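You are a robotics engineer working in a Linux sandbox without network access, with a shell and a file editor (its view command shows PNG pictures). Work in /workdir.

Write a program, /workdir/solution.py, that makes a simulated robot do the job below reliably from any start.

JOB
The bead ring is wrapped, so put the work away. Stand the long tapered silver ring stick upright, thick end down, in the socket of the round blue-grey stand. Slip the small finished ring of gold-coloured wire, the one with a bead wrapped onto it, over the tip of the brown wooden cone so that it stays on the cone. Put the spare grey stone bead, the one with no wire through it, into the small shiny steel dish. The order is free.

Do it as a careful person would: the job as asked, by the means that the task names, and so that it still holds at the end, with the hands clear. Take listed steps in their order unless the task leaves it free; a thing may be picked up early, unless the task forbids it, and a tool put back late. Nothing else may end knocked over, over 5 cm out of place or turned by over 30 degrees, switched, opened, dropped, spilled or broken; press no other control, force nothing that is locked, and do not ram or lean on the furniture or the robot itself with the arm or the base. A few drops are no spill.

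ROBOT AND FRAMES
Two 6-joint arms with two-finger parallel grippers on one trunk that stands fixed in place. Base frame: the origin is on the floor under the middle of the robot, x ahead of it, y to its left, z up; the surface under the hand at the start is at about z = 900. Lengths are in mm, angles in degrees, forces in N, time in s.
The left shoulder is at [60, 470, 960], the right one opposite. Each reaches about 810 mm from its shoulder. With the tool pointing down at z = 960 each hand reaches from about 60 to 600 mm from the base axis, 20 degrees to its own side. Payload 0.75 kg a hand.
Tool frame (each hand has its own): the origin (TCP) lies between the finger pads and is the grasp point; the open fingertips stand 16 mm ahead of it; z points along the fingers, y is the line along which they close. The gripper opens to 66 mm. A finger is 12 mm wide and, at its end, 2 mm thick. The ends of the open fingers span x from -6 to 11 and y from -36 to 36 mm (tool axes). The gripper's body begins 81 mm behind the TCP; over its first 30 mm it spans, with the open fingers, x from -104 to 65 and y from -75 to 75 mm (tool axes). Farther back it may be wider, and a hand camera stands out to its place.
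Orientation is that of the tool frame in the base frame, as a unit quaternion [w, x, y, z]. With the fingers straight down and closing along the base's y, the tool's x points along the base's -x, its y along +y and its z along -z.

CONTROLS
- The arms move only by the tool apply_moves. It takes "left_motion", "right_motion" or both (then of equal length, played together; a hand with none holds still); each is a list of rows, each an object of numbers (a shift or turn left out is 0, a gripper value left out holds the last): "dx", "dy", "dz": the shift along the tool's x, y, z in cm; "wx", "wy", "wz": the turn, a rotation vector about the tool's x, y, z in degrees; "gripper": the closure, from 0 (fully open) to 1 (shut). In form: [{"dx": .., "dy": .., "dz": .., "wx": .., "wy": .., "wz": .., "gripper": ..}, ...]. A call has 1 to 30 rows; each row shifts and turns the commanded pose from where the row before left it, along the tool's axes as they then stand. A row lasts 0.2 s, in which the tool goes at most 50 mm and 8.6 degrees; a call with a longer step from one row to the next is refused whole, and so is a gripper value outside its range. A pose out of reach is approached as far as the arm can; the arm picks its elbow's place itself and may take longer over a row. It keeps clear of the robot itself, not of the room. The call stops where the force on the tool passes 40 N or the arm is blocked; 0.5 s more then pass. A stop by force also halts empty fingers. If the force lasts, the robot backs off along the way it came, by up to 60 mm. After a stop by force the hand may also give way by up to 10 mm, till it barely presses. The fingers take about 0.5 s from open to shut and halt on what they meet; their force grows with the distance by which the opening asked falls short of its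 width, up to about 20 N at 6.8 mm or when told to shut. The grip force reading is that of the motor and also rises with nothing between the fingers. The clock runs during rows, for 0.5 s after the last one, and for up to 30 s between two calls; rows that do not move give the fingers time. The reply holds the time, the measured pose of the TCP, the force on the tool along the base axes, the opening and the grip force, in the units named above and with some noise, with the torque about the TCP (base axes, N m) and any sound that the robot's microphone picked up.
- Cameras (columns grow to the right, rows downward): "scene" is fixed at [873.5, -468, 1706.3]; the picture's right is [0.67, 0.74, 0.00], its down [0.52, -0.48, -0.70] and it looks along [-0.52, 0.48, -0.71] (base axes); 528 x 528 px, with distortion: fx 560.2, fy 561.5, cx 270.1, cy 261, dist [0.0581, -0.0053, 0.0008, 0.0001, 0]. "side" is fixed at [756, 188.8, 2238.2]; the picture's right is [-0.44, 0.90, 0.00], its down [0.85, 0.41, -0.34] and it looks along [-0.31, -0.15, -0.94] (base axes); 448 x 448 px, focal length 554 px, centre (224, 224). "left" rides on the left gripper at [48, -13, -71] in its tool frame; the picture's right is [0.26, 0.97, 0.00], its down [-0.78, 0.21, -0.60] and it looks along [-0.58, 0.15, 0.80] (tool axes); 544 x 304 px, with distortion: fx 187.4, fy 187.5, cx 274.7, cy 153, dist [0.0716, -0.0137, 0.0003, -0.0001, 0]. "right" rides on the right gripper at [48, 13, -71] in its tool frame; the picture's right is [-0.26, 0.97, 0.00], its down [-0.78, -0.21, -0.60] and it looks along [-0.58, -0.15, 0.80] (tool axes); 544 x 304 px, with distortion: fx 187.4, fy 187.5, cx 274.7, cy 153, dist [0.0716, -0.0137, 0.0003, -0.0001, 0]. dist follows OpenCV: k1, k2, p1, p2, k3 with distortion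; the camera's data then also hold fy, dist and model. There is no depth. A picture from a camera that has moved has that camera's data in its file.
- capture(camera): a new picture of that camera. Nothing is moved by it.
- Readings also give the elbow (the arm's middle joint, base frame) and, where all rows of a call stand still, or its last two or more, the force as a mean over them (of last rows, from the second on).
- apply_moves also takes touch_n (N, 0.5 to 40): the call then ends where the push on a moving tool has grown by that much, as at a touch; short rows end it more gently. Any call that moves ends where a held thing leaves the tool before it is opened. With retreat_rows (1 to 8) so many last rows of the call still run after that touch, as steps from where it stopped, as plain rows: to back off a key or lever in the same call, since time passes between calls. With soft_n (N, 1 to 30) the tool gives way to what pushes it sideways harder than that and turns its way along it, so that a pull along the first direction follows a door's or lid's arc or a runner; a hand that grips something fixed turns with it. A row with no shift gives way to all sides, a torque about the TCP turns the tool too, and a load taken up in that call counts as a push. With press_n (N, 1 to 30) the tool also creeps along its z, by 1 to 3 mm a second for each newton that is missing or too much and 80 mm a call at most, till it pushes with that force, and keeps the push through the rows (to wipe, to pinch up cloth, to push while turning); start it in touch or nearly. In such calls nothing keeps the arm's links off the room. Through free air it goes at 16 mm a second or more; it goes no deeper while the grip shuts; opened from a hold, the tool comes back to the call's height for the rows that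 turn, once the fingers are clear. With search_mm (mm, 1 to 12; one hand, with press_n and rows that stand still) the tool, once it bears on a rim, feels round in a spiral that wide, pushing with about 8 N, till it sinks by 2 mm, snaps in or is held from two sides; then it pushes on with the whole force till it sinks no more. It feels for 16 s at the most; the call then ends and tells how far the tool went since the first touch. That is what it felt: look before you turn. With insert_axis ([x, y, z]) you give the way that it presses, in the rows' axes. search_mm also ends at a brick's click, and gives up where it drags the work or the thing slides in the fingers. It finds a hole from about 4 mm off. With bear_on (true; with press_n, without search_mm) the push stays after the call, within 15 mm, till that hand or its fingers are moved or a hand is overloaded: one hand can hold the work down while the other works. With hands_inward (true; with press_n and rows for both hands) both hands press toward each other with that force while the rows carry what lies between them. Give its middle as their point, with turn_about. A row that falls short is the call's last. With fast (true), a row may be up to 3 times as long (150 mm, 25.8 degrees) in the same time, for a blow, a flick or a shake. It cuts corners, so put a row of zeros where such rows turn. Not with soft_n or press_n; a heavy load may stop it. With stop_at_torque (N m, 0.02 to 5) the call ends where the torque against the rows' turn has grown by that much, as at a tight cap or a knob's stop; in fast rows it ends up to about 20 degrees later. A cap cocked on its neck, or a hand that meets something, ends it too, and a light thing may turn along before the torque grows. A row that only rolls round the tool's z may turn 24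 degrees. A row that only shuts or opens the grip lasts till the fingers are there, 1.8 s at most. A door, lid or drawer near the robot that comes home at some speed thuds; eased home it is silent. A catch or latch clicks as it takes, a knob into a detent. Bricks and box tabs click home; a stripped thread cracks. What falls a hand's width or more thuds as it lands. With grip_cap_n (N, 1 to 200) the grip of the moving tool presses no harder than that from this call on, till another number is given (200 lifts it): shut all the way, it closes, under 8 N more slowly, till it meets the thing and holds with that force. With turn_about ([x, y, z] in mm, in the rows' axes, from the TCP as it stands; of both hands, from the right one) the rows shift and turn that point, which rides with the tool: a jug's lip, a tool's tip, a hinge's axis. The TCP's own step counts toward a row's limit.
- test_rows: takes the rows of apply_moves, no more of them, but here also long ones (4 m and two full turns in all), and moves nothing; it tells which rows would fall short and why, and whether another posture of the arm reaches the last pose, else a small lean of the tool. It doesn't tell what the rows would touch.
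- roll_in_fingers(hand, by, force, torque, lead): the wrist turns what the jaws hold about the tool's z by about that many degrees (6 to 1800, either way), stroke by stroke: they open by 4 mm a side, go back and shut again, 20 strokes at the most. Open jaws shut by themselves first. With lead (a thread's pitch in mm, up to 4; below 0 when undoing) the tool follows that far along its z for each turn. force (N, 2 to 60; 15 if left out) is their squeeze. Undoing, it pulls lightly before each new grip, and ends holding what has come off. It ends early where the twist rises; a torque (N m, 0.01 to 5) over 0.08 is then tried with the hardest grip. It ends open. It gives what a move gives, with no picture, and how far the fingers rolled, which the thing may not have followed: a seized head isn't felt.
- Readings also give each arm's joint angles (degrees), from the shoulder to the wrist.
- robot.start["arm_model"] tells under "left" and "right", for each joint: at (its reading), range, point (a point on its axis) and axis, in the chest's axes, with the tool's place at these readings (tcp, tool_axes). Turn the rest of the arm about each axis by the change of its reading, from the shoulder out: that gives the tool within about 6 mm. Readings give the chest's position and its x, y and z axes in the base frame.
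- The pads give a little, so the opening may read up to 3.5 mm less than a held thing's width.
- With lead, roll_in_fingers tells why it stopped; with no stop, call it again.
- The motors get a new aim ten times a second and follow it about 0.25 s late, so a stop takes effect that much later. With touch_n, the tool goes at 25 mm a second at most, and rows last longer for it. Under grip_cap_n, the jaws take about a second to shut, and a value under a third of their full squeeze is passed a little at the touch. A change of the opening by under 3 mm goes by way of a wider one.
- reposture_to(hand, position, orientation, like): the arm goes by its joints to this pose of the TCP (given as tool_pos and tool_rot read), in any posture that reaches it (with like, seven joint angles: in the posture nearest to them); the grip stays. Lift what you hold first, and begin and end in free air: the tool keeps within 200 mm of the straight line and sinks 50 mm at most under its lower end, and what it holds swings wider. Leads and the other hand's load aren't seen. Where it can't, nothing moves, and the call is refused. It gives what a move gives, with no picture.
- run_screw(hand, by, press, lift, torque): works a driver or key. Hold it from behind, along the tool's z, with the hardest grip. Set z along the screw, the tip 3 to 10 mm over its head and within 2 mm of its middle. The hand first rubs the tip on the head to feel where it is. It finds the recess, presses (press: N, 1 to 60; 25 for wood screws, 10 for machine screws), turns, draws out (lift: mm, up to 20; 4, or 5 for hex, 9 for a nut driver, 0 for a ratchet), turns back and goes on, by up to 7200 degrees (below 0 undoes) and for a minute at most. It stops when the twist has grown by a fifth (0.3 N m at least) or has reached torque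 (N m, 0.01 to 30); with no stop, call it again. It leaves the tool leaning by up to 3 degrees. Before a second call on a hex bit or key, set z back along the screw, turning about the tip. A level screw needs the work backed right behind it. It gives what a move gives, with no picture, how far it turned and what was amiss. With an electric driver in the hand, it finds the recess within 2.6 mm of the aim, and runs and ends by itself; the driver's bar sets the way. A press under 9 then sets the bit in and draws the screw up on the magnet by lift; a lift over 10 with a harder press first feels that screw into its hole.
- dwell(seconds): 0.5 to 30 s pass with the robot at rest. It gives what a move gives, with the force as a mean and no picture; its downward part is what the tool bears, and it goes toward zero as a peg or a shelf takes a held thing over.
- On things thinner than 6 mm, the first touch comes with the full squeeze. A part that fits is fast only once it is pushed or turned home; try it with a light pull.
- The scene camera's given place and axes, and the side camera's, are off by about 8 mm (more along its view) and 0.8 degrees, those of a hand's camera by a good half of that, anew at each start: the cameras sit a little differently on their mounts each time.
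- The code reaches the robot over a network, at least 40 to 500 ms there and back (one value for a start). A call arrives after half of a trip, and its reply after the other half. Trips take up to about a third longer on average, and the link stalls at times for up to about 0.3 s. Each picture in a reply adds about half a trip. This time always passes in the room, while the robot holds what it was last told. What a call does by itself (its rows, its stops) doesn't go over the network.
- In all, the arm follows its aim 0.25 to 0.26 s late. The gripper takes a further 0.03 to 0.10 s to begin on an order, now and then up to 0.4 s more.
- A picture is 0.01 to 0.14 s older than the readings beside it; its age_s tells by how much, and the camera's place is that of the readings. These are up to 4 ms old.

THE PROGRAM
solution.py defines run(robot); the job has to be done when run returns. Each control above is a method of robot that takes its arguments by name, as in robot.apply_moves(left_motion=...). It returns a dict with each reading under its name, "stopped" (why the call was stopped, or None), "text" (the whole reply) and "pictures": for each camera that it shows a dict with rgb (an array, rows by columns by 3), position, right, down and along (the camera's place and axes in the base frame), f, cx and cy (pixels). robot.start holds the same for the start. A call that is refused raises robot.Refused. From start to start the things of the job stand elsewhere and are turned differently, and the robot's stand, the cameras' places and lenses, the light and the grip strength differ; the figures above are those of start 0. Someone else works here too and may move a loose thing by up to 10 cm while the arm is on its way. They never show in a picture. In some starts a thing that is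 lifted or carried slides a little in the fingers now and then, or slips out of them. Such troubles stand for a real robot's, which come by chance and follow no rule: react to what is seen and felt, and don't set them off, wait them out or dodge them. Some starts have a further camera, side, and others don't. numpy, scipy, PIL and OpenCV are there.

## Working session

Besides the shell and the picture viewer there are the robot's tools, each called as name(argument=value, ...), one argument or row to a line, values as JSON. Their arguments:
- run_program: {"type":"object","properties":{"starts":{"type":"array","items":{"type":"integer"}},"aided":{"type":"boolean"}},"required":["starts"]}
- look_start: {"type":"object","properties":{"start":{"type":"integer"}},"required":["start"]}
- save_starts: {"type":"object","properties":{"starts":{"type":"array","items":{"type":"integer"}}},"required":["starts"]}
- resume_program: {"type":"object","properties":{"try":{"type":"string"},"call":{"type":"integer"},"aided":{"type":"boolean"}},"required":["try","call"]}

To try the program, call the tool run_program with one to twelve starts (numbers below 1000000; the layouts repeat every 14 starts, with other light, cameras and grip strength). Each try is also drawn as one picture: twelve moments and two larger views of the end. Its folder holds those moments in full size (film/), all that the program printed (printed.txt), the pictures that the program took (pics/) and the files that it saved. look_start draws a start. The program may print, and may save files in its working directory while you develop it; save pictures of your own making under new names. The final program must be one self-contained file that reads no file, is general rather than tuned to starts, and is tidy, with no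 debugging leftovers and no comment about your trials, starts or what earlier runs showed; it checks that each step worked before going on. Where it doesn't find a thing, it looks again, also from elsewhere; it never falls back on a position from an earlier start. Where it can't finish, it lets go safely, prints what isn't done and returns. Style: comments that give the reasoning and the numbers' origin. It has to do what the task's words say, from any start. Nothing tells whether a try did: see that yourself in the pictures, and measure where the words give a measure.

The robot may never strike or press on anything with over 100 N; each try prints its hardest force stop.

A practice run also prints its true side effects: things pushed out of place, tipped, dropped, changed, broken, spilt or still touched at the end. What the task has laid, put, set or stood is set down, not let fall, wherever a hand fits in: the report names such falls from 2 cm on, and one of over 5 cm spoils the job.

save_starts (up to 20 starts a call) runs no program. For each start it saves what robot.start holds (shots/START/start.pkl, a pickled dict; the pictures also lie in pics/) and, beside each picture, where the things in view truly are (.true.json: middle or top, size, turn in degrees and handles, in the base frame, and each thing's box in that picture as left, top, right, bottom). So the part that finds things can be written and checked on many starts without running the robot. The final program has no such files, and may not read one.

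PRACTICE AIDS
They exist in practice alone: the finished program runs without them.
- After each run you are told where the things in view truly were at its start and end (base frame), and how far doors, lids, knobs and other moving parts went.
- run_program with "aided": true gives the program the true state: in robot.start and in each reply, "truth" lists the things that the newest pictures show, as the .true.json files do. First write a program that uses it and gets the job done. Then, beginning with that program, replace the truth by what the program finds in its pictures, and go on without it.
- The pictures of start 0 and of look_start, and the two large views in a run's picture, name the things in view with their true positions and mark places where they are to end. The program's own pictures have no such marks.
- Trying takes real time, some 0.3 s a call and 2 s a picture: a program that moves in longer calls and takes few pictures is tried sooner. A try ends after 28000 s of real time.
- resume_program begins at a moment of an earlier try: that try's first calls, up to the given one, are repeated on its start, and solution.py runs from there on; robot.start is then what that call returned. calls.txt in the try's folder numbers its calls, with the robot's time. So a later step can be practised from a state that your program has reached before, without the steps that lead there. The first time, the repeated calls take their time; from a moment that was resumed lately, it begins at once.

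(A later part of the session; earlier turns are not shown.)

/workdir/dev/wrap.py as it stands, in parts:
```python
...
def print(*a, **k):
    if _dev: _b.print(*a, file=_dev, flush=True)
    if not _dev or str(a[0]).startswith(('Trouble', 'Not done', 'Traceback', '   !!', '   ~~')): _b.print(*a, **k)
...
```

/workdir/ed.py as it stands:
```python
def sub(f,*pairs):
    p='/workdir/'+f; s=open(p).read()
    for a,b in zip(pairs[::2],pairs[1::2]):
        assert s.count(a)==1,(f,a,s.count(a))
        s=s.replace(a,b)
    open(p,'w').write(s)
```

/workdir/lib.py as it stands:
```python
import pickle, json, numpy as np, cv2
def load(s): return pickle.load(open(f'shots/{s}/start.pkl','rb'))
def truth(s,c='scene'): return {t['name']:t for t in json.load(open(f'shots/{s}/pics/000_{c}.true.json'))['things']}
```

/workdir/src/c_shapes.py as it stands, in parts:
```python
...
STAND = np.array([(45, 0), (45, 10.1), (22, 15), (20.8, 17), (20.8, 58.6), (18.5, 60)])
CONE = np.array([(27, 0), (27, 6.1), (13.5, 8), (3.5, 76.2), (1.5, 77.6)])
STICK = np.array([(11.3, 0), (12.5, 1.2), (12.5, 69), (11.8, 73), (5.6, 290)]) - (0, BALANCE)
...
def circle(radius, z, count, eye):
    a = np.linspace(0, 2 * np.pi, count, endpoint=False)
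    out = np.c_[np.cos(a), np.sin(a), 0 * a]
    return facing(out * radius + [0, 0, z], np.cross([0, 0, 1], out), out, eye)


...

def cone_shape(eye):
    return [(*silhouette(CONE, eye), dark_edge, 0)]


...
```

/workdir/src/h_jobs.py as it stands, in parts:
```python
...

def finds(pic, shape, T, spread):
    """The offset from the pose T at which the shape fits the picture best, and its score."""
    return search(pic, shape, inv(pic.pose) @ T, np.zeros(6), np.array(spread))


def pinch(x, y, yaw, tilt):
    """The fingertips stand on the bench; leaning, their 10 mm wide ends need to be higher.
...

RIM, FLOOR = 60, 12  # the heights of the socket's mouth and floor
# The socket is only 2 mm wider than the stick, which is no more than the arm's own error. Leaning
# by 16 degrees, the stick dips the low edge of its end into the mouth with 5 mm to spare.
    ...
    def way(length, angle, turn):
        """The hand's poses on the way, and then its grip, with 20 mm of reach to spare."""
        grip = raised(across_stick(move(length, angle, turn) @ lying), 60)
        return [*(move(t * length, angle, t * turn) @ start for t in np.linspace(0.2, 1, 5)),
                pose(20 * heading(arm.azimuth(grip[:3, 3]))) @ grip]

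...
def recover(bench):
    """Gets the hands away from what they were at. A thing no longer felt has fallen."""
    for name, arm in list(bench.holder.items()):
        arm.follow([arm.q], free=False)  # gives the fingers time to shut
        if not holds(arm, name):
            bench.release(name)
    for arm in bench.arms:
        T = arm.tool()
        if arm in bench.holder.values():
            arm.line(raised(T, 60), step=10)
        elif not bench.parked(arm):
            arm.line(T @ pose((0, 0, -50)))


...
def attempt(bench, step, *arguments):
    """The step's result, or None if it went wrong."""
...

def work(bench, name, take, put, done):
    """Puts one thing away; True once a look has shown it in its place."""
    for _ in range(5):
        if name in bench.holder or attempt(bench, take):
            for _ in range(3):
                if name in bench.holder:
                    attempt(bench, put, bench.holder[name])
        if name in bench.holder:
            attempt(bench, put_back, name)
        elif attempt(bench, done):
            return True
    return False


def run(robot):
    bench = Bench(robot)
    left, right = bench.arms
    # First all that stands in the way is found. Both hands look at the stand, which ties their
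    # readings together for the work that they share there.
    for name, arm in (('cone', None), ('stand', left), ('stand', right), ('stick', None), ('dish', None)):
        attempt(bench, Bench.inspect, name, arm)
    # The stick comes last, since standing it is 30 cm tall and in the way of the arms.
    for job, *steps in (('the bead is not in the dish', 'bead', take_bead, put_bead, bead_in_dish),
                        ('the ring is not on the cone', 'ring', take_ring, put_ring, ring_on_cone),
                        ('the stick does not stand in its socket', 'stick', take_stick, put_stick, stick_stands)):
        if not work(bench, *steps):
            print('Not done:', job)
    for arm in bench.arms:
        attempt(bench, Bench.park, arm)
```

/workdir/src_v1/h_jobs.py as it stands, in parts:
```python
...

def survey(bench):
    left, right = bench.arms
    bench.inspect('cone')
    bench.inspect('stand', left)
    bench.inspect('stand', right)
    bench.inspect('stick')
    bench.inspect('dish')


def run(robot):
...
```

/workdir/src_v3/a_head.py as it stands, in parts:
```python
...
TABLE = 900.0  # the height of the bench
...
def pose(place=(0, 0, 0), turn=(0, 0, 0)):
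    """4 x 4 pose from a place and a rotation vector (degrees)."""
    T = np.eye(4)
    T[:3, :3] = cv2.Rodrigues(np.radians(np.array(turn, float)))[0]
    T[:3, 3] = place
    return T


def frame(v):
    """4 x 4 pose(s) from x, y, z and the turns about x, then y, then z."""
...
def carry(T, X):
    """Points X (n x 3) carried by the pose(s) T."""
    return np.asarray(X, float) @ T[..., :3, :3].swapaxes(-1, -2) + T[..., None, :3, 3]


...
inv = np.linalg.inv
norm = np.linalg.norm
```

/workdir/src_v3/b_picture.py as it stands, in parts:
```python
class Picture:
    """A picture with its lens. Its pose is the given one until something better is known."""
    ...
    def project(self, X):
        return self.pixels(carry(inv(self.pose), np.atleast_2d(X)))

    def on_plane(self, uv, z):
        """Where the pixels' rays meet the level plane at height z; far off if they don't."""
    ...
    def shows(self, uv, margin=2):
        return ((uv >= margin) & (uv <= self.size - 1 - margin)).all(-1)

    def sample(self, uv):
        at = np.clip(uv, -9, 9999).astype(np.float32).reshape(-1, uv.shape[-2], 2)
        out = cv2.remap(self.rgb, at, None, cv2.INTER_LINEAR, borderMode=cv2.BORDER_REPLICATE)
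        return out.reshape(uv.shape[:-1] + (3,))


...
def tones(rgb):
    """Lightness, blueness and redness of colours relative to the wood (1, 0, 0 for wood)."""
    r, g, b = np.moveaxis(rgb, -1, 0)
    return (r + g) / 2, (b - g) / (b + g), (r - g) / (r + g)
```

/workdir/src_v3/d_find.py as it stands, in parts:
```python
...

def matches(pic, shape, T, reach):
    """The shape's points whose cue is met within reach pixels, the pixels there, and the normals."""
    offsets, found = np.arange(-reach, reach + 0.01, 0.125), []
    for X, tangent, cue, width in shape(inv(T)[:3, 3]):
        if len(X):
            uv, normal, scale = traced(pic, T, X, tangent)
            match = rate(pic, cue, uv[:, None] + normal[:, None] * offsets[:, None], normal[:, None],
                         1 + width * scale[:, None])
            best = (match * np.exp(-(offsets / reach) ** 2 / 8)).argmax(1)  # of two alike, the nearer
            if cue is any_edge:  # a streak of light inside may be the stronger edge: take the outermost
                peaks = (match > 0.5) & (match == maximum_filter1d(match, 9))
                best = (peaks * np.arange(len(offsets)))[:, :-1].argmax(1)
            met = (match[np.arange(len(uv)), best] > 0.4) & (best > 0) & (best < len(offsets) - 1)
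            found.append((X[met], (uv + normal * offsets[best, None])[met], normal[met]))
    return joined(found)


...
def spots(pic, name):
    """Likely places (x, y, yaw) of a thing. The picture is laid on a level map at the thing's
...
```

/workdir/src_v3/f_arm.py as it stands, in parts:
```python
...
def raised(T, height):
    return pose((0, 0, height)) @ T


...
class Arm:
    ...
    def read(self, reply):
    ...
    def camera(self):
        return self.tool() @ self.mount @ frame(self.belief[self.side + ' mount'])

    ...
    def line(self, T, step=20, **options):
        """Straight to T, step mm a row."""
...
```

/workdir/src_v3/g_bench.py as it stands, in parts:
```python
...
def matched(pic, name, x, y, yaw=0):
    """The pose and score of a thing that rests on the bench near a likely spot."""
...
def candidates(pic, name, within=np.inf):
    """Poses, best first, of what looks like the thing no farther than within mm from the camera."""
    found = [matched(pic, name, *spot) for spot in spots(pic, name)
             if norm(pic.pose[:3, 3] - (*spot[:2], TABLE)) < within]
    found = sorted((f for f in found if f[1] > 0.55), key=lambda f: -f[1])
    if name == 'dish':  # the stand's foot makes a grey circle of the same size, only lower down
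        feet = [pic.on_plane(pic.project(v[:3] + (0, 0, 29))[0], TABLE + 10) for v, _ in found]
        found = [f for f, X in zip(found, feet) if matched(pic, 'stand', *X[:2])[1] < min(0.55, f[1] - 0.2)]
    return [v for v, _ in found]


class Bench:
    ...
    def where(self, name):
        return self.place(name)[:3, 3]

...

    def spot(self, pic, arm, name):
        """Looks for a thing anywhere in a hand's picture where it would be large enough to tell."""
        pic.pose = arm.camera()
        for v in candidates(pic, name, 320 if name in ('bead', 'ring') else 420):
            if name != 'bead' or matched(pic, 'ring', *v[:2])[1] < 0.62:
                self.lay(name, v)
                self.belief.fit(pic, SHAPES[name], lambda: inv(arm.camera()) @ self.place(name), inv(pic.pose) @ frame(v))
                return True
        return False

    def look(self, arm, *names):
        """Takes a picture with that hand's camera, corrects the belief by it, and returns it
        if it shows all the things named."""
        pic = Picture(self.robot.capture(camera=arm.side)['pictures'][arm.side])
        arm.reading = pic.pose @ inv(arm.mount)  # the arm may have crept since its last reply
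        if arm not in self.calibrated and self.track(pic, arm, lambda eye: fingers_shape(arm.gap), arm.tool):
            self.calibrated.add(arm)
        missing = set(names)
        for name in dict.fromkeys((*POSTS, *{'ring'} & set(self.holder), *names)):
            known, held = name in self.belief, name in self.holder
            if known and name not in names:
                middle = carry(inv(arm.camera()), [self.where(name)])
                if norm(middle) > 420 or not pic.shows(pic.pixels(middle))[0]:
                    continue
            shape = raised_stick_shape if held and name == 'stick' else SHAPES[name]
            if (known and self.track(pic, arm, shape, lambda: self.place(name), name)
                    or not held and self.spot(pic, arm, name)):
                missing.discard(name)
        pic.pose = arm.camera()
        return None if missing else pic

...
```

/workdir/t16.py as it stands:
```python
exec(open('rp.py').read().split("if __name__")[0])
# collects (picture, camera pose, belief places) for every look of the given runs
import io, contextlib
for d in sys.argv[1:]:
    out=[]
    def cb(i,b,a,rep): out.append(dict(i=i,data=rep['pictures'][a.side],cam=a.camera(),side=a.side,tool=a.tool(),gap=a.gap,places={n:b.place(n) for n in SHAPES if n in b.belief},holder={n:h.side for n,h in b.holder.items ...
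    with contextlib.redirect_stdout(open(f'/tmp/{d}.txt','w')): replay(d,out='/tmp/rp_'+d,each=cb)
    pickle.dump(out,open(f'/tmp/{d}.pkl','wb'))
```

```bash
cd /workdir; cut -c1-220 runs/012_start11/dev.txt | head -70
```

```text
  1 r t=4 travel<park            to=[ 300. -470. 1150.] err=[ 1.  -1.2 -3.4] res=[-0.8  0.3  0.4  0.7 -0.3 -0.6] sag=[ 0.5 -0.2 -0.2 -0.4  0.2  0.4] f=[ 0. -0. -3.] gap=66.1
  2 l t=8 travel<inspect         to=[ 443.   88. 1031.] err=[ 1.  -0.8 -1.1] res=[-0.2  0.3 -0.3  0.5 -0.1 -0.3] sag=[ 0.1 -0.2  0.2 -0.3  0.   0.2] f=[ 4. -5.  3.] gap=66.2
  LOOK 3 l ('cone',) ok 2.0s fing:0.94 [m3 d3.3 n60 r0.24] stand:0.57 stand:0.23 stand:0.18 stand:0.31 [m1 d1.6 n41 r0.21] cone:0.81 [m0 d0.2 n71 r0.21] dish:0.24 dish:0.70 dish:0.23 dish:0.29 stand:0.62
  4 l t=14 travel<inspect         to=[ 347.   37. 1030.] err=[ 1.   0.8 -0.9] res=[-0.   0.4 -0.6 -0.4  0.6 -0.1] sag=[ 0.1 -0.4  0.5 -0.1 -0.3  0.2] f=[-3.  7. -2.] gap=66.2
  LOOK 5 l ('stand',) ok 1.2s stand:0.71 [m0 d4.8 n83 r0.22] cone:0.45 [m0 d0.5 n39 r0.23] dish:0.98 dish:0.20 dish:0.36 dish:0.26 dish:0.01 stand:0.75
  6 l t=20 travel<park            to=[ 300.  470. 1150.] err=[-1.4 -0.1 -3.2] res=[-0.9 -0.4  1.   1.2 -0.6 -0.3] sag=[ 0.7 -0.2 -0.1 -0.7  0.   0.4] f=[0. 1. 3.] gap=66.2
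  7 r t=26 travel<inspect         to=[ 333.   -5. 1031.] err=[-3.1  2.  -0.6] res=[ 0.7  0.2 -0.3 -0.9  0.3  0.6] sag=[ 0.1 -0.3 -0.1  0.1  0.  -0. ] f=[ -6. -11.  -6.] gap=66.1
  LOOK 8 r ('stand',) ok 1.1s fing:0.89 [m3 d5.2 n56 r0.32] stand:0.75 [m3 d21.1 n85 r0.31] cone:0.46 [m1 d2.4 n42 r0.45] dish:0.75 dish:0.26 stand:0.78
  9 r t=38 travel<inspect         to=[ 493. -133. 1031.] err=[-1.7 -1.   0. ] res=[-0.  -0.3  0.5  0.2  0.1  0.2] sag=[ 0.1 -0.1 -0.4  0.  -0.1 -0.1] f=[-10. -10.  -6.] gap=66.1
  LOOK 10 r ('stick',) ok 2.9s cone:0.24 cone:0.23 dish:0.27 dish:0.23 lying_stick*:0.83 lying_stick*:0.82 lying_stick*:0.83 lying_stick*:0.43 lying_stick*:0.45 [m0 d1.3 n82 r0.61]
 11 r t=47 travel<inspect         to=[ 274. -242. 1030.] err=[0.6 2.4 1.9] res=[ 0.2  0.  -0.4 -0.  -0.2 -0.1] sag=[-0.  -0.1 -0.2  0.   0.  -0.1] f=[ 1. -0. -4.] gap=66.1
  LOOK 12 r ('dish',) ok 0.8s stand:0.58 [m0 d2.4 n68 r0.36] dish:0.82 dish:0.43 dish:0.25 dish:0.28 stand:0.38 [m0 d1.6 n72 r0.35]
 13 r t=52 travel<inspect         to=[ 342. -244. 1030.] err=[-0.   0.2  2.5] res=[-0.2  0.1 -0.7  0.3  0.7 -0.3] sag=[ 0.1 -0.1  0.2 -0.1 -0.4  0.1] f=[-5. -4. -4.] gap=66.1
  LOOK 14 r ('bead',) ok 1.8s stand:0.10 stand:0.58 stand:0.21 stand:0.19 stand:0.32 [m0 d0.5 n44 r0.33] dish:0.87 [m0 d0.9 n50 r0.26] bead*:0.86 ring*:0.43 [m0 d0.2 n40 r0.26]
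 15 r t=58 travel<approach        to=[ 385. -226.  951.] err=[-1.4  1.9 -1.2] res=[ 0.3  0.2 -0.   0.1  0.   0.2] sag=[-0.1 -0.2  0.3 -0.2 -0.5 -0. ] f=[-4. -4. -1.] gap=32.1
  LOOK 16 r ('bead',) ok 0.2s bead:0.80 [m0 d0.5 n40 r0.15]
 17 r t=61 line<grasp             to=[ 386. -226.  930.] err=[1.7 0.7 0.7] res=[-0.   0.1 -0.3 -0.   0.   0.2] sag=[-0.1 -0.3  0.5 -0.2 -0.5 -0.1] f=[6. 4. 2.] gap=32.1
 18 r t=63 line<settle            to=[ 386. -226.  930.] err=[-0.3 -0.7 -1.8] res=[-0.   0.   0.3 -0.  -0.3 -0.3] sag=[-0.1 -0.3  0.3 -0.2 -0.3  0.1] f=[-3. -3. -2.] gap=32.1
 19 r t=66 line<grasp             to=[ 386. -226.  912.] err=[0.6 0.3 6. ] res=[-0.  -0.6 -0.4  0.1  0.5  0.3] sag=[-0.1 -0.3  0.3 -0.2 -0.3  0.1] f=[-3. -2.  8.] gap=32.5
 20 r t=68 grasp<take_bead        to=[ 387. -225.  918.] err=[-0.1 -0.1 -0.3] res=[0.  0.  0.  0.  0.  0.1] sag=[-0.1 -0.3  0.3 -0.2 -0.3  0.1] f=[-5. -4. -1.] gap=31.9
  LOOK 21 r ('bead',) ok 0.3s bead:0.54 [m0 d0.4 n40 r0.33]
 22 r GRIP (0, 6) gap=11.2 gf=4.1 tip=[ 379.  -228.3  904. ]
 23 r t=74 line<lift              to=[ 387. -225.  944.] err=[-1.4 -1.  -5.8] res=[ 0.   0.5  0.4  0.1 -0.1  0.2] sag=[-0.1 -0.7  0.1 -0.2 -0.3 -0.1] f=[ 4.  4. -2.] gap=11.2
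Trouble: the right arm cannot get at the dish
 24 r t=76 recover<attempt        to=[ 385. -226.  938.] err=[ 1.   0.  -0.5] res=[ 0.   0.   0.   0.  -0.3  0. ] sag=[-0.1 -0.7  0.1 -0.2 -0.3 -0.1] f=[ 8.  5. -0.] gap=11.2
 25 r t=80 line<recover           to=[ 386. -226.  998.] err=[ 0.1 -0.5 -1.9] res=[-0.1  0.1  0.2  0.2 -0.1  0. ] sag=[-0.  -0.7 -0.1 -0.3 -0.2 -0.1] f=[-0. -1. -3.] gap=11.2
Trouble: the right arm cannot get at the dish
 26 r t=82 recover<attempt        to=[ 386. -227.  996.] err=[0.4 0.2 0.3] res=[ 0.   0.   0.  -0.1 -0.1  0. ] sag=[-0.  -0.7 -0.1 -0.3 -0.2 -0.1] f=[ 2.  1. -1.] gap=11.2
 27 r t=85 line<recover           to=[ 387. -226. 1056.] err=[ 0.3 -0.5 -0.2] res=[-0.1  0.2 -0.2 -0.1  0.3  0.2] sag=[ 0.  -0.9  0.  -0.3 -0.4 -0.2] f=[-6. -3. -7.] gap=11.2
Trouble: the right arm cannot get at the dish
 28 r t=87 recover<attempt        to=[ 387. -227. 1056.] err=[ 0.9 -0.4  0.5] res=[-0.1 -0.1 -0.1  0.   0.  -0.2] sag=[ 0.  -0.9  0.  -0.3 -0.4 -0.2] f=[-2. -0. -3.] gap=11.2
Trouble: the right arm cannot go straight there
 29 r t=90 travel<put_back        to=[ 387. -226.  959.] err=[2.3 0.7 4.2] res=[ 0.  -0.5 -0.3 -0.2 -0.3 -0.2] sag=[ 0.  -0.6  0.2 -0.2 -0.2 -0.1] f=[-2. -2. -2.] gap=11.2
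 30 r t=94 line<put_back          to=[ 387. -226.  919.] err=[0.2 0.1 2.7] res=[-0.1 -0.5  0.1  0.  -0.2 -0.3] sag=[ 0.  -0.6  0.2 -0.2 -0.2 -0.1] f=[-13.  -9.  -3.] gap=11.2
 31 r GRIP (31.2,) gap=31.2 gf=0.0 tip=[ 379.8 -228.4  906.8]
 32 r t=98 line<let_go            to=[ 388. -226.  961.] err=[-0.3 -0.1 -3.4] res=[-0.1  0.4  0.1  0.2 -0.1  0. ] sag=[ 0.  -0.8  0.2 -0.3 -0.1 -0.1] f=[ 7.  4. -2.] gap=31.2
 33 r t=102 travel<inspect         to=[ 367. -237. 1030.] err=[ 1.  -0.6  1.3] res=[-0.1 -0.2  0.  -0.3 -0.2 -0.2] sag=[ 0.1 -0.7  0.1 -0.1 -0.   0. ] f=[6. 5. 1.] gap=65.9
  LOOK 34 r ('bead',) ok 0.9s stand:0.72 [m2 d3.8 n36 r0.47] cone:0.22 bead:0.83 [m1 d1.3 n40 r0.20]
 36 r t=111 travel<approach        to=[ 375. -229.  951.] err=[-1.  -0.4  4.2] res=[ 0.  -0.7  0.2 -0.1 -0.  -0.2] sag=[ 0.1 -0.3  0.  -0.1  0.   0.1] f=[-1. -2. -1.] gap=32.0
  LOOK 37 r ('bead',) ok 1.8s stand:0.10 stand:0.00 stand:0.14 stand:0.08 stand:0.00 stand:0.12 dish:0.23 dish:-0.01 dish:0.10 dish:0.01 dish:0.22 bead:0.78 [m1 d2.2 n40 r0.21]
 38 r t=115 line<grasp             to=[ 376. -228.  930.] err=[1.2 0.8 2.1] res=[-0.1 -0.  -0.5  0.   0.2 -0. ] sag=[ 0.1 -0.3  0.3 -0.1 -0.1  0.1] f=[6. 5. 3.] gap=32.0
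 39 r t=118 line<grasp             to=[ 376. -228.  912.] err=[0.5 0.3 4.2] res=[-0.  -0.4 -0.4  0.   0.4 -0. ] sag=[ 0.1 -0.3  0.3 -0.1 -0.1  0.1] f=[6. 5. 7.] gap=31.9
 40 r t=120 grasp<take_bead        to=[ 377. -228.  917.] err=[-0.5 -0.3 -0.2] res=[ 0.   0.   0.1  0.1  0.  -0.1] sag=[ 0.1 -0.3  0.3 -0.1 -0.1  0.1] f=[6. 5. 2.] gap=32.0
  LOOK 41 r ('bead',) ok 2.3s stand:0.02 stand:0.11 stand:0.19 stand:0.02 stand:0.10 stand:0.05 stand:0.22 dish:0.17 dish:0.15 dish:0.00 dish:0.05 dish:0.05 dish:0.06 dish:0.18 bead:0.55 [m1 d0.6 n38 r0.29]
 42 r GRIP (0, 6) gap=12.9 gf=3.6 tip=[ 379.7 -228.8  900. ]
 43 r t=128 line<lift              to=[ 376. -229.  941.] err=[-2.2 -2.6 -5.4] res=[-0.1  0.3  0.6  0.1  0.  -0.2] sag=[ 0.2 -0.5 -0.  -0.1 -0.1  0.3] f=[-4. -2. -7.] gap=12.9
Trouble: the right arm cannot get at the dish
 44 r t=130 recover<attempt        to=[ 374. -231.  936.] err=[-0.1 -0.1  0.1] res=[0.  0.  0.  0.  0.1 0. ] sag=[ 0.2 -0.5 -0.  -0.1 -0.1  0.3] f=[ 1.  1. -1.] gap=12.9
 45 r t=134 line<recover           to=[ 374. -231.  996.] err=[-0.   0.7 -1.3] res=[ 0.   0.4 -0.2  0.1  0.2  0. ] sag=[ 0.2 -0.7  0.1 -0.2 -0.2  0.3] f=[8. 6. 1.] gap=12.9
Trouble: the right arm cannot get at the dish
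 46 r t=136 recover<attempt        to=[ 374. -230.  995.] err=[-0.   0.2  0.3] res=[ 0.  -0.1  0.1  0.  -0.1  0. ] sag=[ 0.2 -0.7  0.1 -0.2 -0.2  0.3] f=[7. 5. 1.] gap=12.9
 47 r t=139 line<recover           to=[ 374. -230. 1055.] err=[ 0.   0.3 -0.9] res=[ 0.1  0.2 -0.  -0.1  0.1  0.4] sag=[ 0.1 -0.8  0.1 -0.1 -0.3  0. ] f=[ 4.  3. -1.] gap=12.9
Trouble: the right arm cannot get at the dish
 48 r t=141 recover<attempt        to=[ 374. -230. 1054.] err=[-0.2  0.7  0.4] res=[ 0.1  0.   0.   0.  -0.1  0.1] sag=[ 0.1 -0.8  0.1 -0.1 -0.3  0. ] f=[6. 4. 2.] gap=12.9
 49 r t=145 line<recover           to=[ 374. -229. 1115.] err=[-0.2 -0.4  3.4] res=[-0.1 -0.5 -0.   0.1 -0.4 -0.1] sag=[ 0.2 -0.5  0.1 -0.2 -0.1  0.1] f=[5. 4. 4.] gap=12.9
 50 r t=149 travel<put_back        to=[ 377. -229.  956.] err=[-1.4 -1.8  3.1] res=[-0.1 -0.6  0.2 -0.1  0.3 -0.4] sag=[ 0.2 -0.1  0.  -0.2 -0.3  0.3] f=[-5. -4. -2.] gap=12.9
 51 r t=153 line<put_back          to=[ 377. -229.  916.] err=[0.3 0.8 1.3] res=[-0.  -0.2  0.1  0.1 -0.2  0.3] sag=[ 0.2 -0.1  0.  -0.2 -0.3  0.3] f=[ 2. -0.  1.] gap=12.9
 52 r GRIP (32.9,) gap=32.9 gf=0.1 tip=[ 379.9 -227.9  901.2]
 53 r t=157 line<let_go            to=[ 377. -228.  958.] err=[-2.  -0.1 -4.3] res=[ 0.1  0.3  0.4  0.1 -0.2  0.1] sag=[ 0.2 -0.3 -0.2 -0.2 -0.1  0.3] f=[-2. -1. -4.] gap=32.9
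 55 r t=165 travel<inspect         to=[ 368. -237. 1030.] err=[0.2 0.2 0.4] res=[ 0.   0.1 -0.2 -0.   0.2  0.2] sag=[ 0.2 -0.4 -0.1 -0.2 -0.3  0.2] f=[-4. -4. -5.] gap=66.0
  LOOK 56 r ('bead',) ok 0.8s stand:0.70 [m1 d2.2 n35 r0.37] cone:0.20 bead:0.82 [m0 d1.0 n40 r0.21]
 57 r t=173 travel<approach        to=[ 376. -227.  951.] err=[2.1 1.6 2. ] res=[-0.  -0.1 -0.2  0.1 -0.4 -0.3] sag=[ 0.2 -0.3  0.  -0.3 -0.   0.3] f=[-3. -3. -3.] gap=32.0
  LOOK 58 r ('bead',) ok 2.0s stand:0.20 stand:0.23 stand:0.00 stand:0.15 stand:0.01 stand:0.26 dish:0.37 dish:0.01 dish:-0.01 dish:0.11 dish:0.08 dish:0.08 dish:0.37 bead:0.77 [m0 d0.9 n40 r0.20]
 59 r t=178 line<grasp             to=[ 377. -227.  931.] err=[0.7 0.5 3. ] res=[-0.1 -0.2 -0.3 -0.   0.2 -0. ] sag=[ 0.2 -0.2  0.2 -0.3 -0.2  0.3] f=[4. 3. 2.] gap=32.0
 60 r t=181 line<grasp             to=[ 377. -227.  913.] err=[0.3 0.1 3.8] res=[ 0.  -0.6 -0.1  0.   0.2  0.1] sag=[ 0.2 -0.2  0.2 -0.3 -0.2  0.3] f=[-1. -2.  4.] gap=32.1
 61 r t=182 grasp<take_bead        to=[ 377. -226.  917.] err=[ 0.1 -0.5 -0.5] res=[0. 0. 0. 0. 0. 0.] sag=[ 0.2 -0.2  0.2 -0.3 -0.2  0.3] f=[3. 1. 0.] gap=31.9
  LOOK 62 r ('bead',) ok 2.3s stand:0.05 stand:0.11 stand:0.18 stand:0.03 stand:0.15 stand:0.12 dish:0.24 dish:0.15 dish:0.02 dish:0.05 dish:0.09 dish:0.03 dish:0.26 bead:0.54 [m0 d0.6 n35 r0.25]
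 63 r GRIP (0, 6) gap=12.8 gf=5.0 tip=[ 380.5 -226.8  899.9]
 64 r t=190 line<lift              to=[ 377. -227.  941.] err=[-0.2 -0.7 -3.6] res=[-0.   0.6 -0.  -0.1  0.1 -0.1] sag=[ 0.3 -0.5  0.3 -0.2 -0.2  0.4] f=[ 5.  3. -2.] gap=12.8
Trouble: the right arm cannot get at the dish
```

View /workdir/runs/012_start11/film.png

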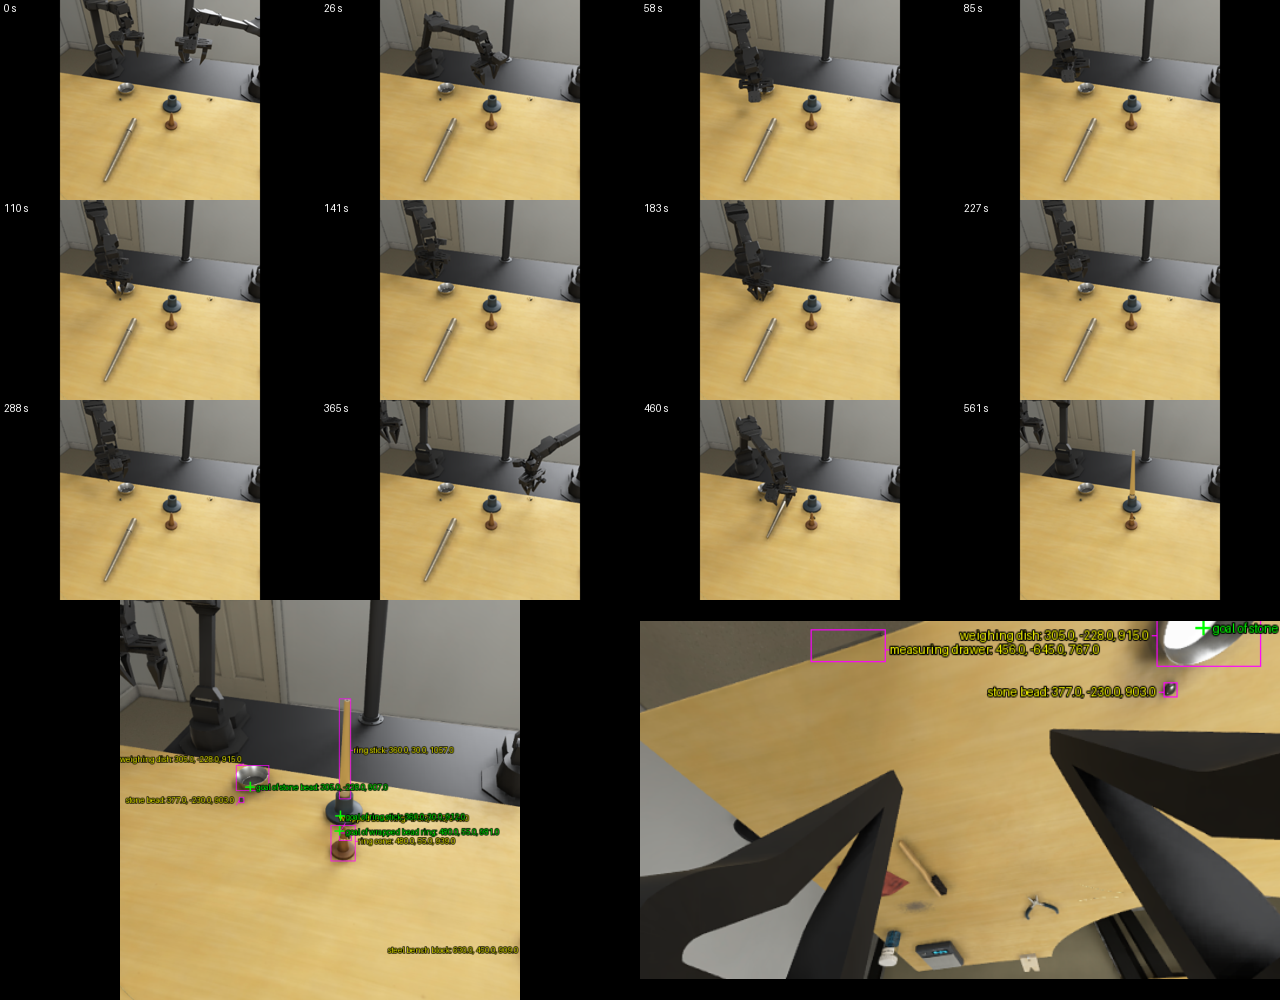

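```bash
cd /workdir; cat mont.py; python3 mont.py 2 0.7 runs/012_start11/o008.jpg runs/012_start11/o012.jpg runs/012_start11/o014.jpg runs/012_start11/o034.jpg
```

```text
import sys,cv2,numpy as np,glob
def mont(files,out,cols=3,scale=1,label=True):
    ims=[]
    for f in files:
        im=cv2.imread(f) if isinstance(f,str) else f
        if scale!=1: im=cv2.resize(im,None,fx=scale,fy=scale,interpolation=cv2.INTER_CUBIC if scale>1 else cv2.INTER_AREA)
        if label and isinstance(f,str): cv2.putText(im,f.split('/')[-1][:-4],(3,14),0,0.5,(0,0,255),1)
        ims.append(im)
    h=max(i.shape[0] for i in ims); w=max(i.shape[1] for i in ims)
    ims=[cv2.copyMakeBorder(i,0,h-i.shape[0],0,w-i.shape[1],0) for i in ims]
    while len(ims)%cols: ims.append(np.zeros_like(ims[0]))
    cv2.imwrite(out,np.vstack([np.hstack(ims[k:k+cols]) for k in range(0,len(ims),cols)]))
if __name__=='__main__':
    mont(sys.argv[3:],'pics/m.png',int(sys.argv[1]),float(sys.argv[2]))
```

View /workdir/pics/m.png

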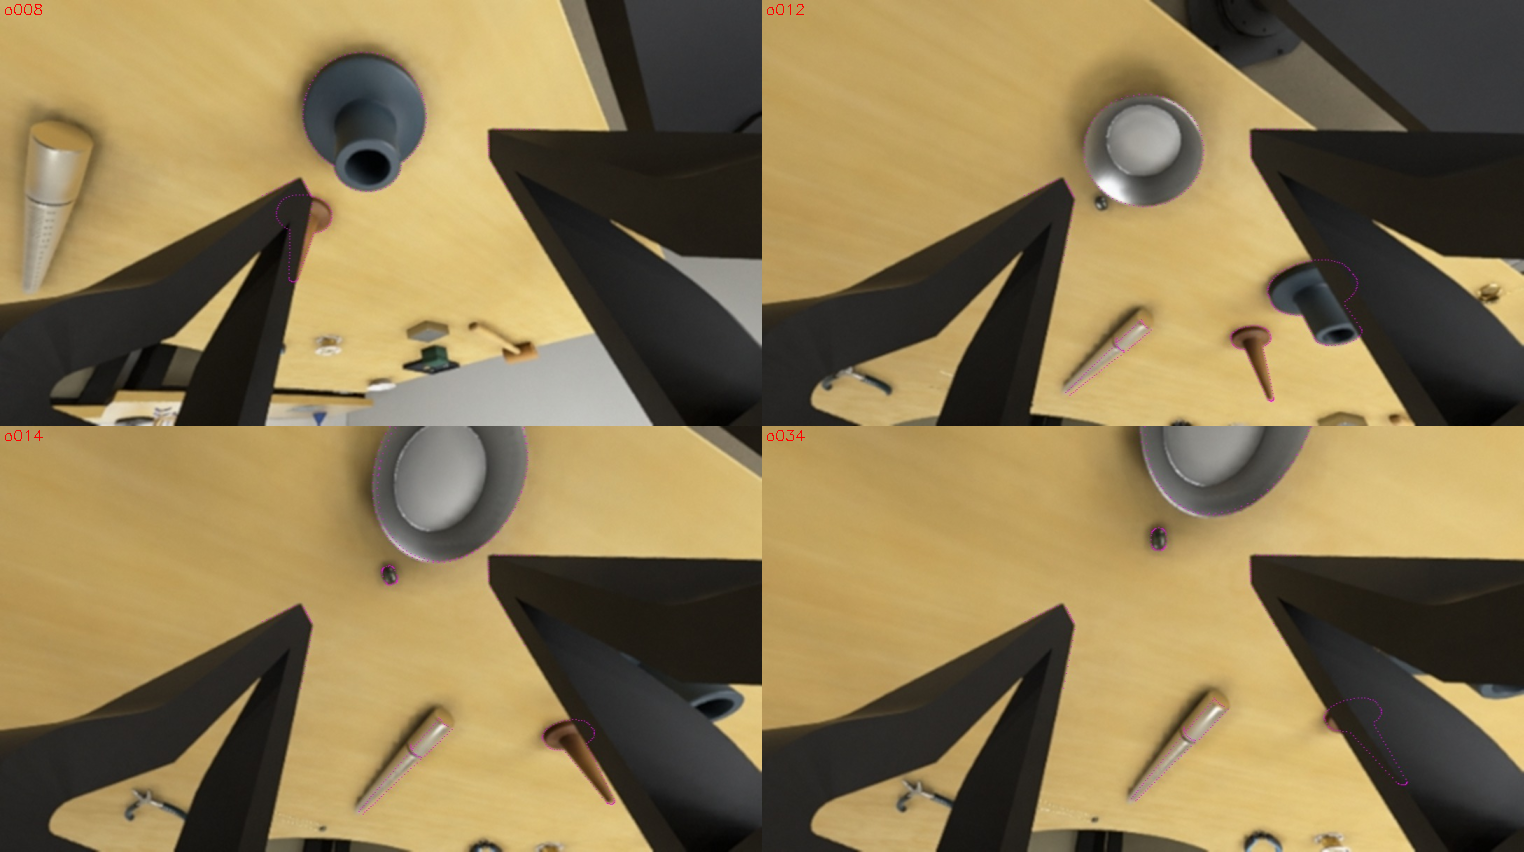

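```bash
cd /workdir; cat rp.py; cat t15.py; ls shots | wc -l; ls shots/0 shots/0/pics; cat shots/0/pics/*scene*.true.json | head -c 900
```

```text
"""replay(dir, upto): rebuilds the belief from a logged run with the present source."""
import glob, os, re, sys, pickle
exec(''.join(open(f).read() for f in sorted(glob.glob('/workdir/src/[a-z]_*.py')))+open('/workdir/dev/wrap.py').read())
from mont import mont
def replay(d, upto=9999, out='/tmp/rp', skip=False, each=None):
    log=pickle.load(open(f'/workdir/runs/{d}/log.pkl','rb'))
    names={int(m[1]):eval(m[2]) for m in re.finditer(r'LOOK (\d+) . (\(.*?\))',open(glob.glob(f'/workdir/runs/{d}/dev.txt').pop() if os.path.exists(f'/workdir/runs/{d}/dev.txt') else f'/workdir/runs/{d}/printed.txt').read())}
    class R:
        start=log[0][2]; Refused=Exception
        def capture(s,camera): return s.now
    r=R(); LOG.clear(); LOG.append(log[0]); b=Bench(r); os.makedirs(out,exist_ok=True); os.chdir(out)
    for i,(n,kw,rep) in enumerate(log[1:upto+1],1):
        LOG.append((n,{},rep))
        if n=='capture':
            r.now=rep
            if i in names:
                a=b.arms[kw['camera']=='right']
                if skip and i==upto: a.reading=Picture(rep['pictures'][a.side]).pose@inv(a.mount); break
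                b.look(a,*[n for n in names[i] if not (n=='stick' and b.holder.get(n) is a)])
                if each: each(i,b,a,rep)
        else:
            for a in b.arms: a.read(rep)
        for e,name,side in kw.get('events',[]):
            if e=='hold': b.hold(name,b.arms[side=='right']); print('HOLD',name,carry(b.holder[name].tool(),[TIP]))
            elif e=='release': b.release(name)
            elif e=='relay': b.lay(name,b.belief[name])
            elif name in b.holder: b.release(name); b.lay(name,b.belief[name])
    os.chdir('/workdir')
    return b,log
def true_of(rep):
    t=rep['truth']; return {x['name']:x for x in (t['things'] if isinstance(t,dict) else t)}
def draw(data,pic,shape,T,sc=3,box=None):
    im=cv2.resize(np.ascontiguousarray(data['rgb'][...,::-1]),None,fx=sc,fy=sc,interpolation=cv2.INTER_CUBIC)
    T=inv(pic.pose)@T
    for X,t,cue,w in shape(inv(T)[:3,3]):
        uv,nn,k=traced(pic,T,X,t); m=rate(pic,cue,uv,nn,1.0+w*k)
        for u,k in zip(uv,m):
            if abs(u).max()<2000: cv2.circle(im,tuple(((u+.5)*sc-.5).round().astype(int)),1,(0,200,0) if k>.4 else (0,0,255),-1)
    return im if box is None else im[box[1]*sc:box[3]*sc,box[0]*sc:box[2]*sc]
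if __name__=='__main__':
    replay(sys.argv[1],int(sys.argv[2]) if len(sys.argv)>2 else 9999)
exec(open('rp.py').read().split("if __name__")[0])
import lib, time
TN=dict(stand='ring stick stand',cone='ring cone',dish='weighing dish',stick='ring stick',bead='stone bead')
for s in range(int(sys.argv[1]),int(sys.argv[2])):
    st=lib.load(s); tr={}
    for c in st['pictures']: tr.update(lib.truth(s,c))
    for cam in ('scene','side'):
        if cam not in st['pictures']: continue
        pic=Picture(st['pictures'][cam]); out=[]
        for n,t in TN.items():
            C=candidates(pic,n)
            def e(t): 
                if t not in tr: return '?'
                X=np.array(tr[t].get('centre',tr[t].get('top')))[:2]-((35,0) if n=='stick' else 0)
                d=[norm(v[:2]-X)+(100*(abs(v[5])>90) if n=='stick' else 0) for v in C]
                return f'{int(np.argmin(d))}:{min(d):.0f}' if d and min(d)<45 else 'MISS'
            out.append(f"{n}[{len(C)}] {e(t)}"+(' ring '+e('wrapped bead ring') if n=='bead' else ''))
        print(s,cam,' | '.join(out),flush=True)
40
shots/0:
pics
start.pkl

shots/0/pics:
000_left.json
000_left.png
000_left.true.json
000_right.json
000_right.png
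000_right.true.json
000_scene.json
000_scene.png
000_scene.true.json
000_side.json
000_side.png
000_side.true.json
{"time_s": 0.0, "things": [{"name": "stone bead", "centre": [255.0, -116.0, 903.0], "size": [15.0, 11.0, 6.0], "yaw": -6.0, "tilt": 0, "foot_top_z": [900.0, 906.0], "box": [185, 299, 193, 306]}, {"name": "weighing dish", "centre": [457.0, -153.0, 915.0], "size": [84.0, 84.0, 29.0], "yaw": 130.0, "tilt": 0, "foot_top_z": [900.0, 929.0], "box": [219, 351, 270, 398]}, {"name": "wrapped bead ring", "centre": [317.0, 301.0, 904.0], "size": [27.0, 21.0, 11.0], "yaw": 0.0, "tilt": 10, "foot_top_z": [896.0, 912.0], "box": [354, 214, 366, 222]}, {"name": "ring cone", "centre": [420.0, 323.0, 939.0], "size": [54.0, 54.0, 78.0], "yaw": -112.0, "tilt": 0, "foot_top_z": [900.0, 978.0], "box": [391, 207, 418, 245]}, {"name": "ring stick", "centre": [645.0, 39.0, 910.0], "size": [25.0, 25.0, 290.0], "yaw": -90.0, "tilt": 92, "foot_top_z": [891.0, 929.0], "box": [339, 322, 491, 448]}, {"name": "ring sti
```

```bash
cd /workdir; (timeout 550 python3 t16.py 012_start2 012_start5 012_start7 &  timeout 550 python3 t16.py 012_start10 012_start11 012_start12; wait) 2>&1 | tail -5; ls /tmp/012*
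```

```text
/tmp/012_start10.pkl
/tmp/012_start10.txt
/tmp/012_start11.pkl
/tmp/012_start11.txt
/tmp/012_start12.pkl
/tmp/012_start12.txt
/tmp/012_start2.pkl
/tmp/012_start2.txt
/tmp/012_start5.pkl
/tmp/012_start5.txt
/tmp/012_start7.pkl
/tmp/012_start7.txt
```

```bash
cd /workdir; cat > t20.py <<'E'
exec(open('rp.py').read().split("if __name__")[0])
import lib
search=_search
def sock(eye): return [(*circle(13.5,60,32,eye),shade_edge,0)]
out=[]
def probe(pic,tr,tag):
    for spot in spots(pic,'stand'):
        if tag[1] in('left','right') and norm(pic.pose[:3,3]-(*spot[:2],TABLE))>420: continue
        v,sc=matched(pic,'stand',*spot)
        if sc<0.5: continue
        who='other'
        for n,t in (('stand','ring stick stand'),('dish','weighing dish')):
            if t in tr and norm(np.array(tr[t]['centre'][:2])-spot[:2])<60: who=n
        so=search(pic,sock,inv(pic.pose)@frame(v),np.zeros(6),np.array((3,3,3,0,0,0)))[1]
        uv=pic.project(carry(frame(v),np.vstack([circle(r,10,24,np.zeros(3)+1)[0] for r in (15,25,35)])))
        uv=uv[pic.shows(uv)]
        l,b,r=tones(np.median(pic.sample(uv),0))
        ds=matched(pic,'dish',*pic.on_plane(pic.project(v[:3]+(0,0,10))[0],TABLE+29)[:2])[1]
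        out.append((who,tag,sc,so,l,b,r,ds))
part=int(sys.argv[1])
for f in sorted(glob.glob('/tmp/01[012]_start*.pkl'))[part::2]:
    tr={}
    for d in pickle.load(open(f,'rb')):
        if d['truth']: tr.update(d['truth'])
        if 'stick' in d['holder']: break
        pic=Picture(d['data']); pic.pose=d['cam']; probe(pic,tr,(f[5:-4],d['side'],d['i']))
for s in range(part,40,2):
    st=lib.load(s); tr={}
    for c in st['pictures']: tr.update(lib.truth(s,c))
    for cam in ('scene','side'):
        if cam in st['pictures']: probe(Picture(st['pictures'][cam]),tr,(s,cam,0))
pickle.dump(out,open(f'/tmp/probe{part}.p','wb'))
E
(timeout 560 python3 t20.py 0 & timeout 560 python3 t20.py 1; wait) 2>&1 | tail; python3 - <<'E'
import pickle,numpy as np
np.set_printoptions(precision=2,suppress=True,linewidth=200)
o=sum((pickle.load(open(f'/tmp/probe{i}.p','rb')) for i in (0,1)),[])
for hand in (1,0):
  for w in ('stand','dish','other'):
    a=np.array([x[2:] for x in o if x[0]==w and (x[1][1] in('left','right'))==hand])
    print('hand' if hand else 'fixed',w,len(a))
    if len(a): print(np.percentile(a,[0,5,50,95,100],axis=0))
E
```

```text
hand stand 113
[[ 0.51  0.    0.14  0.1  -0.18  0.35]
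 [ 0.53  0.    0.23  0.18 -0.16  0.42]
 [ 0.77  0.95  0.31  0.25 -0.13  0.78]
 [ 0.9   1.    0.36  0.28 -0.07  0.96]
 [ 0.95  1.    0.39  0.29 -0.01  0.99]]
hand dish 7
[[ 0.52  0.    0.47  0.19 -0.07  0.82]
 [ 0.53  0.02  0.48  0.2  -0.07  0.82]
 [ 0.68  0.09  0.54  0.21 -0.07  0.83]
 [ 0.71  0.14  0.67  0.22 -0.07  0.88]
 [ 0.71  0.15  0.72  0.22 -0.07  0.89]]
hand other 0
fixed stand 80
[[ 0.71  0.93  0.25  0.22 -0.16  0.71]
 [ 0.82  0.99  0.29  0.23 -0.15  0.77]
 [ 0.93  1.    0.33  0.25 -0.13  0.97]
 [ 0.96  1.    0.38  0.28 -0.1   0.99]
 [ 0.97  1.    0.42  0.29 -0.05  1.  ]]
fixed dish 5
[[ 0.51  0.2   0.46  0.17 -0.08  0.95]
 [ 0.51  0.23  0.46  0.18 -0.08  0.95]
 [ 0.53  0.35  0.48  0.2  -0.06  0.96]
 [ 0.57  0.52  0.52  0.21 -0.05  0.97]
 [ 0.57  0.55  0.53  0.22 -0.05  0.97]]
fixed other 21
[[ 0.51  0.    0.24  0.19 -0.08  0.45]
 [ 0.52  0.07  0.25  0.2  -0.08  0.54]
 [ 0.57  0.37  0.33  0.22 -0.07  0.76]
 [ 0.76  0.61  0.53  0.23 -0.05  0.85]
 [ 0.77  0.66  0.6   0.24 -0.05  0.86]]
```

```bash
cd /workdir; python3 - <<'E'
from ed import sub
sub('src/c_shapes.py','''def cone_shape(eye):''','''def socket_shape(eye):
    return [(*circle(13.5, RIM, 32, eye), shade_edge, 0)]


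def cone_shape(eye):''',
'''CONE = np.array''','''RIM, FLOOR = 60, 12    # the heights of the mouth and the floor of its socket
CONE = np.array''')
sub('src/h_jobs.py','''RIM, FLOOR = 60, 12  # the heights of the socket's mouth and floor
''','',
'''def finds(pic, shape, T, spread):
    """The offset from the pose T at which the shape fits the picture best, and its score."""
    return search(pic, shape, inv(pic.pose) @ T, np.zeros(6), np.array(spread))


''','',
'''            arm.line(raised(T, 60), step=10)''','''            arm.line(raised(T, np.clip(TABLE + 180 - T[2, 3], 0, 60)), step=10)''',
'''    for _ in range(5):
        if name in bench.holder or attempt(bench, take):''','''    for again in range(5):
        if again and name not in bench.holder:
            survey(bench)  # something may not be where it was thought to be
        if name in bench.holder or attempt(bench, take):''',
'''def work(bench, name, take, put, done):''','''def survey(bench):
    """Finds all that stands in the way. Both hands look at the stand, which ties their readings
    together for the work that they share there."""
    left, right = bench.arms
    for name, arm in (('cone', None), ('stand', left), ('stand', right), ('stick', None), ('dish', None)):
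        attempt(bench, Bench.inspect, name, arm)


def work(bench, name, take, put, done):''',
'''    left, right = bench.arms
    # First all that stands in the way is found. Both hands look at the stand, which ties their
    # readings together for the work that they share there.
    for name, arm in (('cone', None), ('stand', left), ('stand', right), ('stick', None), ('dish', None)):
        attempt(bench, Bench.inspect, name, arm)
''','''    survey(bench)
''')
sub('src/d_find.py','''def matches(pic''','''def finds(pic, shape, T, spread):
    """The offset from the pose T, in the base frame, at which the shape fits best, and its score."""
    return search(pic, shape, inv(pic.pose) @ T, np.zeros(6), np.array(spread))


def matches(pic''')
sub('src/g_bench.py','''    if name == 'dish':  # the stand's foot makes a grey circle of the same size, only lower down
''','''    # The dish's rim and the stand's foot make grey circles of the same size. Only the stand has
    # a dark socket, and a neck that sticks out of the circle.
    if name == 'stand':
        found = [f for f in found if finds(pic, socket_shape, frame(f[0]), (3, 3, 3, 0, 0, 0))[1] > 0.7]
    if name == 'dish':
''',
'''    def spot(self, pic, arm, name):
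        """Looks for a thing anywhere in a hand's picture where it would be large enough to tell."""
        pic.pose = arm.camera()
        for v in candidates(pic, name, 320 if name in ('bead', 'ring') else 420):
''','''    def spot(self, pic, arm, name, near=None):
        """Looks for a thing anywhere in a hand's picture where it would be large enough to tell,
        or only as far from near as somebody may have moved it."""
        pic.pose = arm.camera()
        for v in candidates(pic, name, 320 if name in ('bead', 'ring') else 420):
            if near is not None and norm(v[:2] - near[:2]) > 120:
                continue
''',
'''            known, held = name in self.belief, name in self.holder
            if known and name not in names:
                middle = carry(inv(arm.camera()), [self.where(name)])
''','''            known, held, near = name in self.belief, name in self.holder, None
            if known and name not in names:  # it may well be hidden
                near = self.where(name)
                middle = carry(inv(arm.camera()), [near])
''','self.spot(pic, arm, name)):','self.spot(pic, arm, name, near)):')
E
grep -n "shape = raised_stick" -B3 -A6 src/g_bench.py; grep -n "def stick_stands" -A16 src/h_jobs.py
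```

```text
128-                middle = carry(inv(arm.camera()), [near])
129-                if norm(middle) > 420 or not pic.shows(pic.pixels(middle))[0]:
130-                    continue
131:            shape = raised_stick_shape if held and name == 'stick' else SHAPES[name]
132-            if (known and self.track(pic, arm, shape, lambda: self.place(name), name)
133-                    or not held and self.spot(pic, arm, name, near)):
134-                missing.discard(name)
135-        pic.pose = arm.camera()
136-        return None if missing else pic
137-
293:def stick_stands(bench):
294-    """The groove shows at its height over the socket only if the stick is in to the floor."""
295-    eyes = min(bench.arms, key=lambda arm: abs(arm.tool()[2, 2] + 0.75) + norm(arm.tool()[:3, 3] - bench.where('stand')) / 300)
296-    bench.park(bench.other(eyes))
297-    watch(bench, eyes, eyes.azimuth(bench.where('stand')))
298-    pic = bench.look(eyes, 'stand')
299-    if not pic:
300-        return False
301-    off, score = finds(pic, raised_stick_shape, frame((*bench.where('stand')[:2], TABLE + FLOOR + BALANCE, 0, -90, 0)), (10, 1.5, 1.5, 0, 1, 1))
302-    print('   STANDS', off, score)
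303-    return score > 0.5 and abs(off[0]) < 6
304-
305-
306-# ---------------------------------------------------------------- the whole job
307-
308-def recover(bench):
309-    """Gets the hands away from what they were at. A thing no longer felt has fallen."""
```

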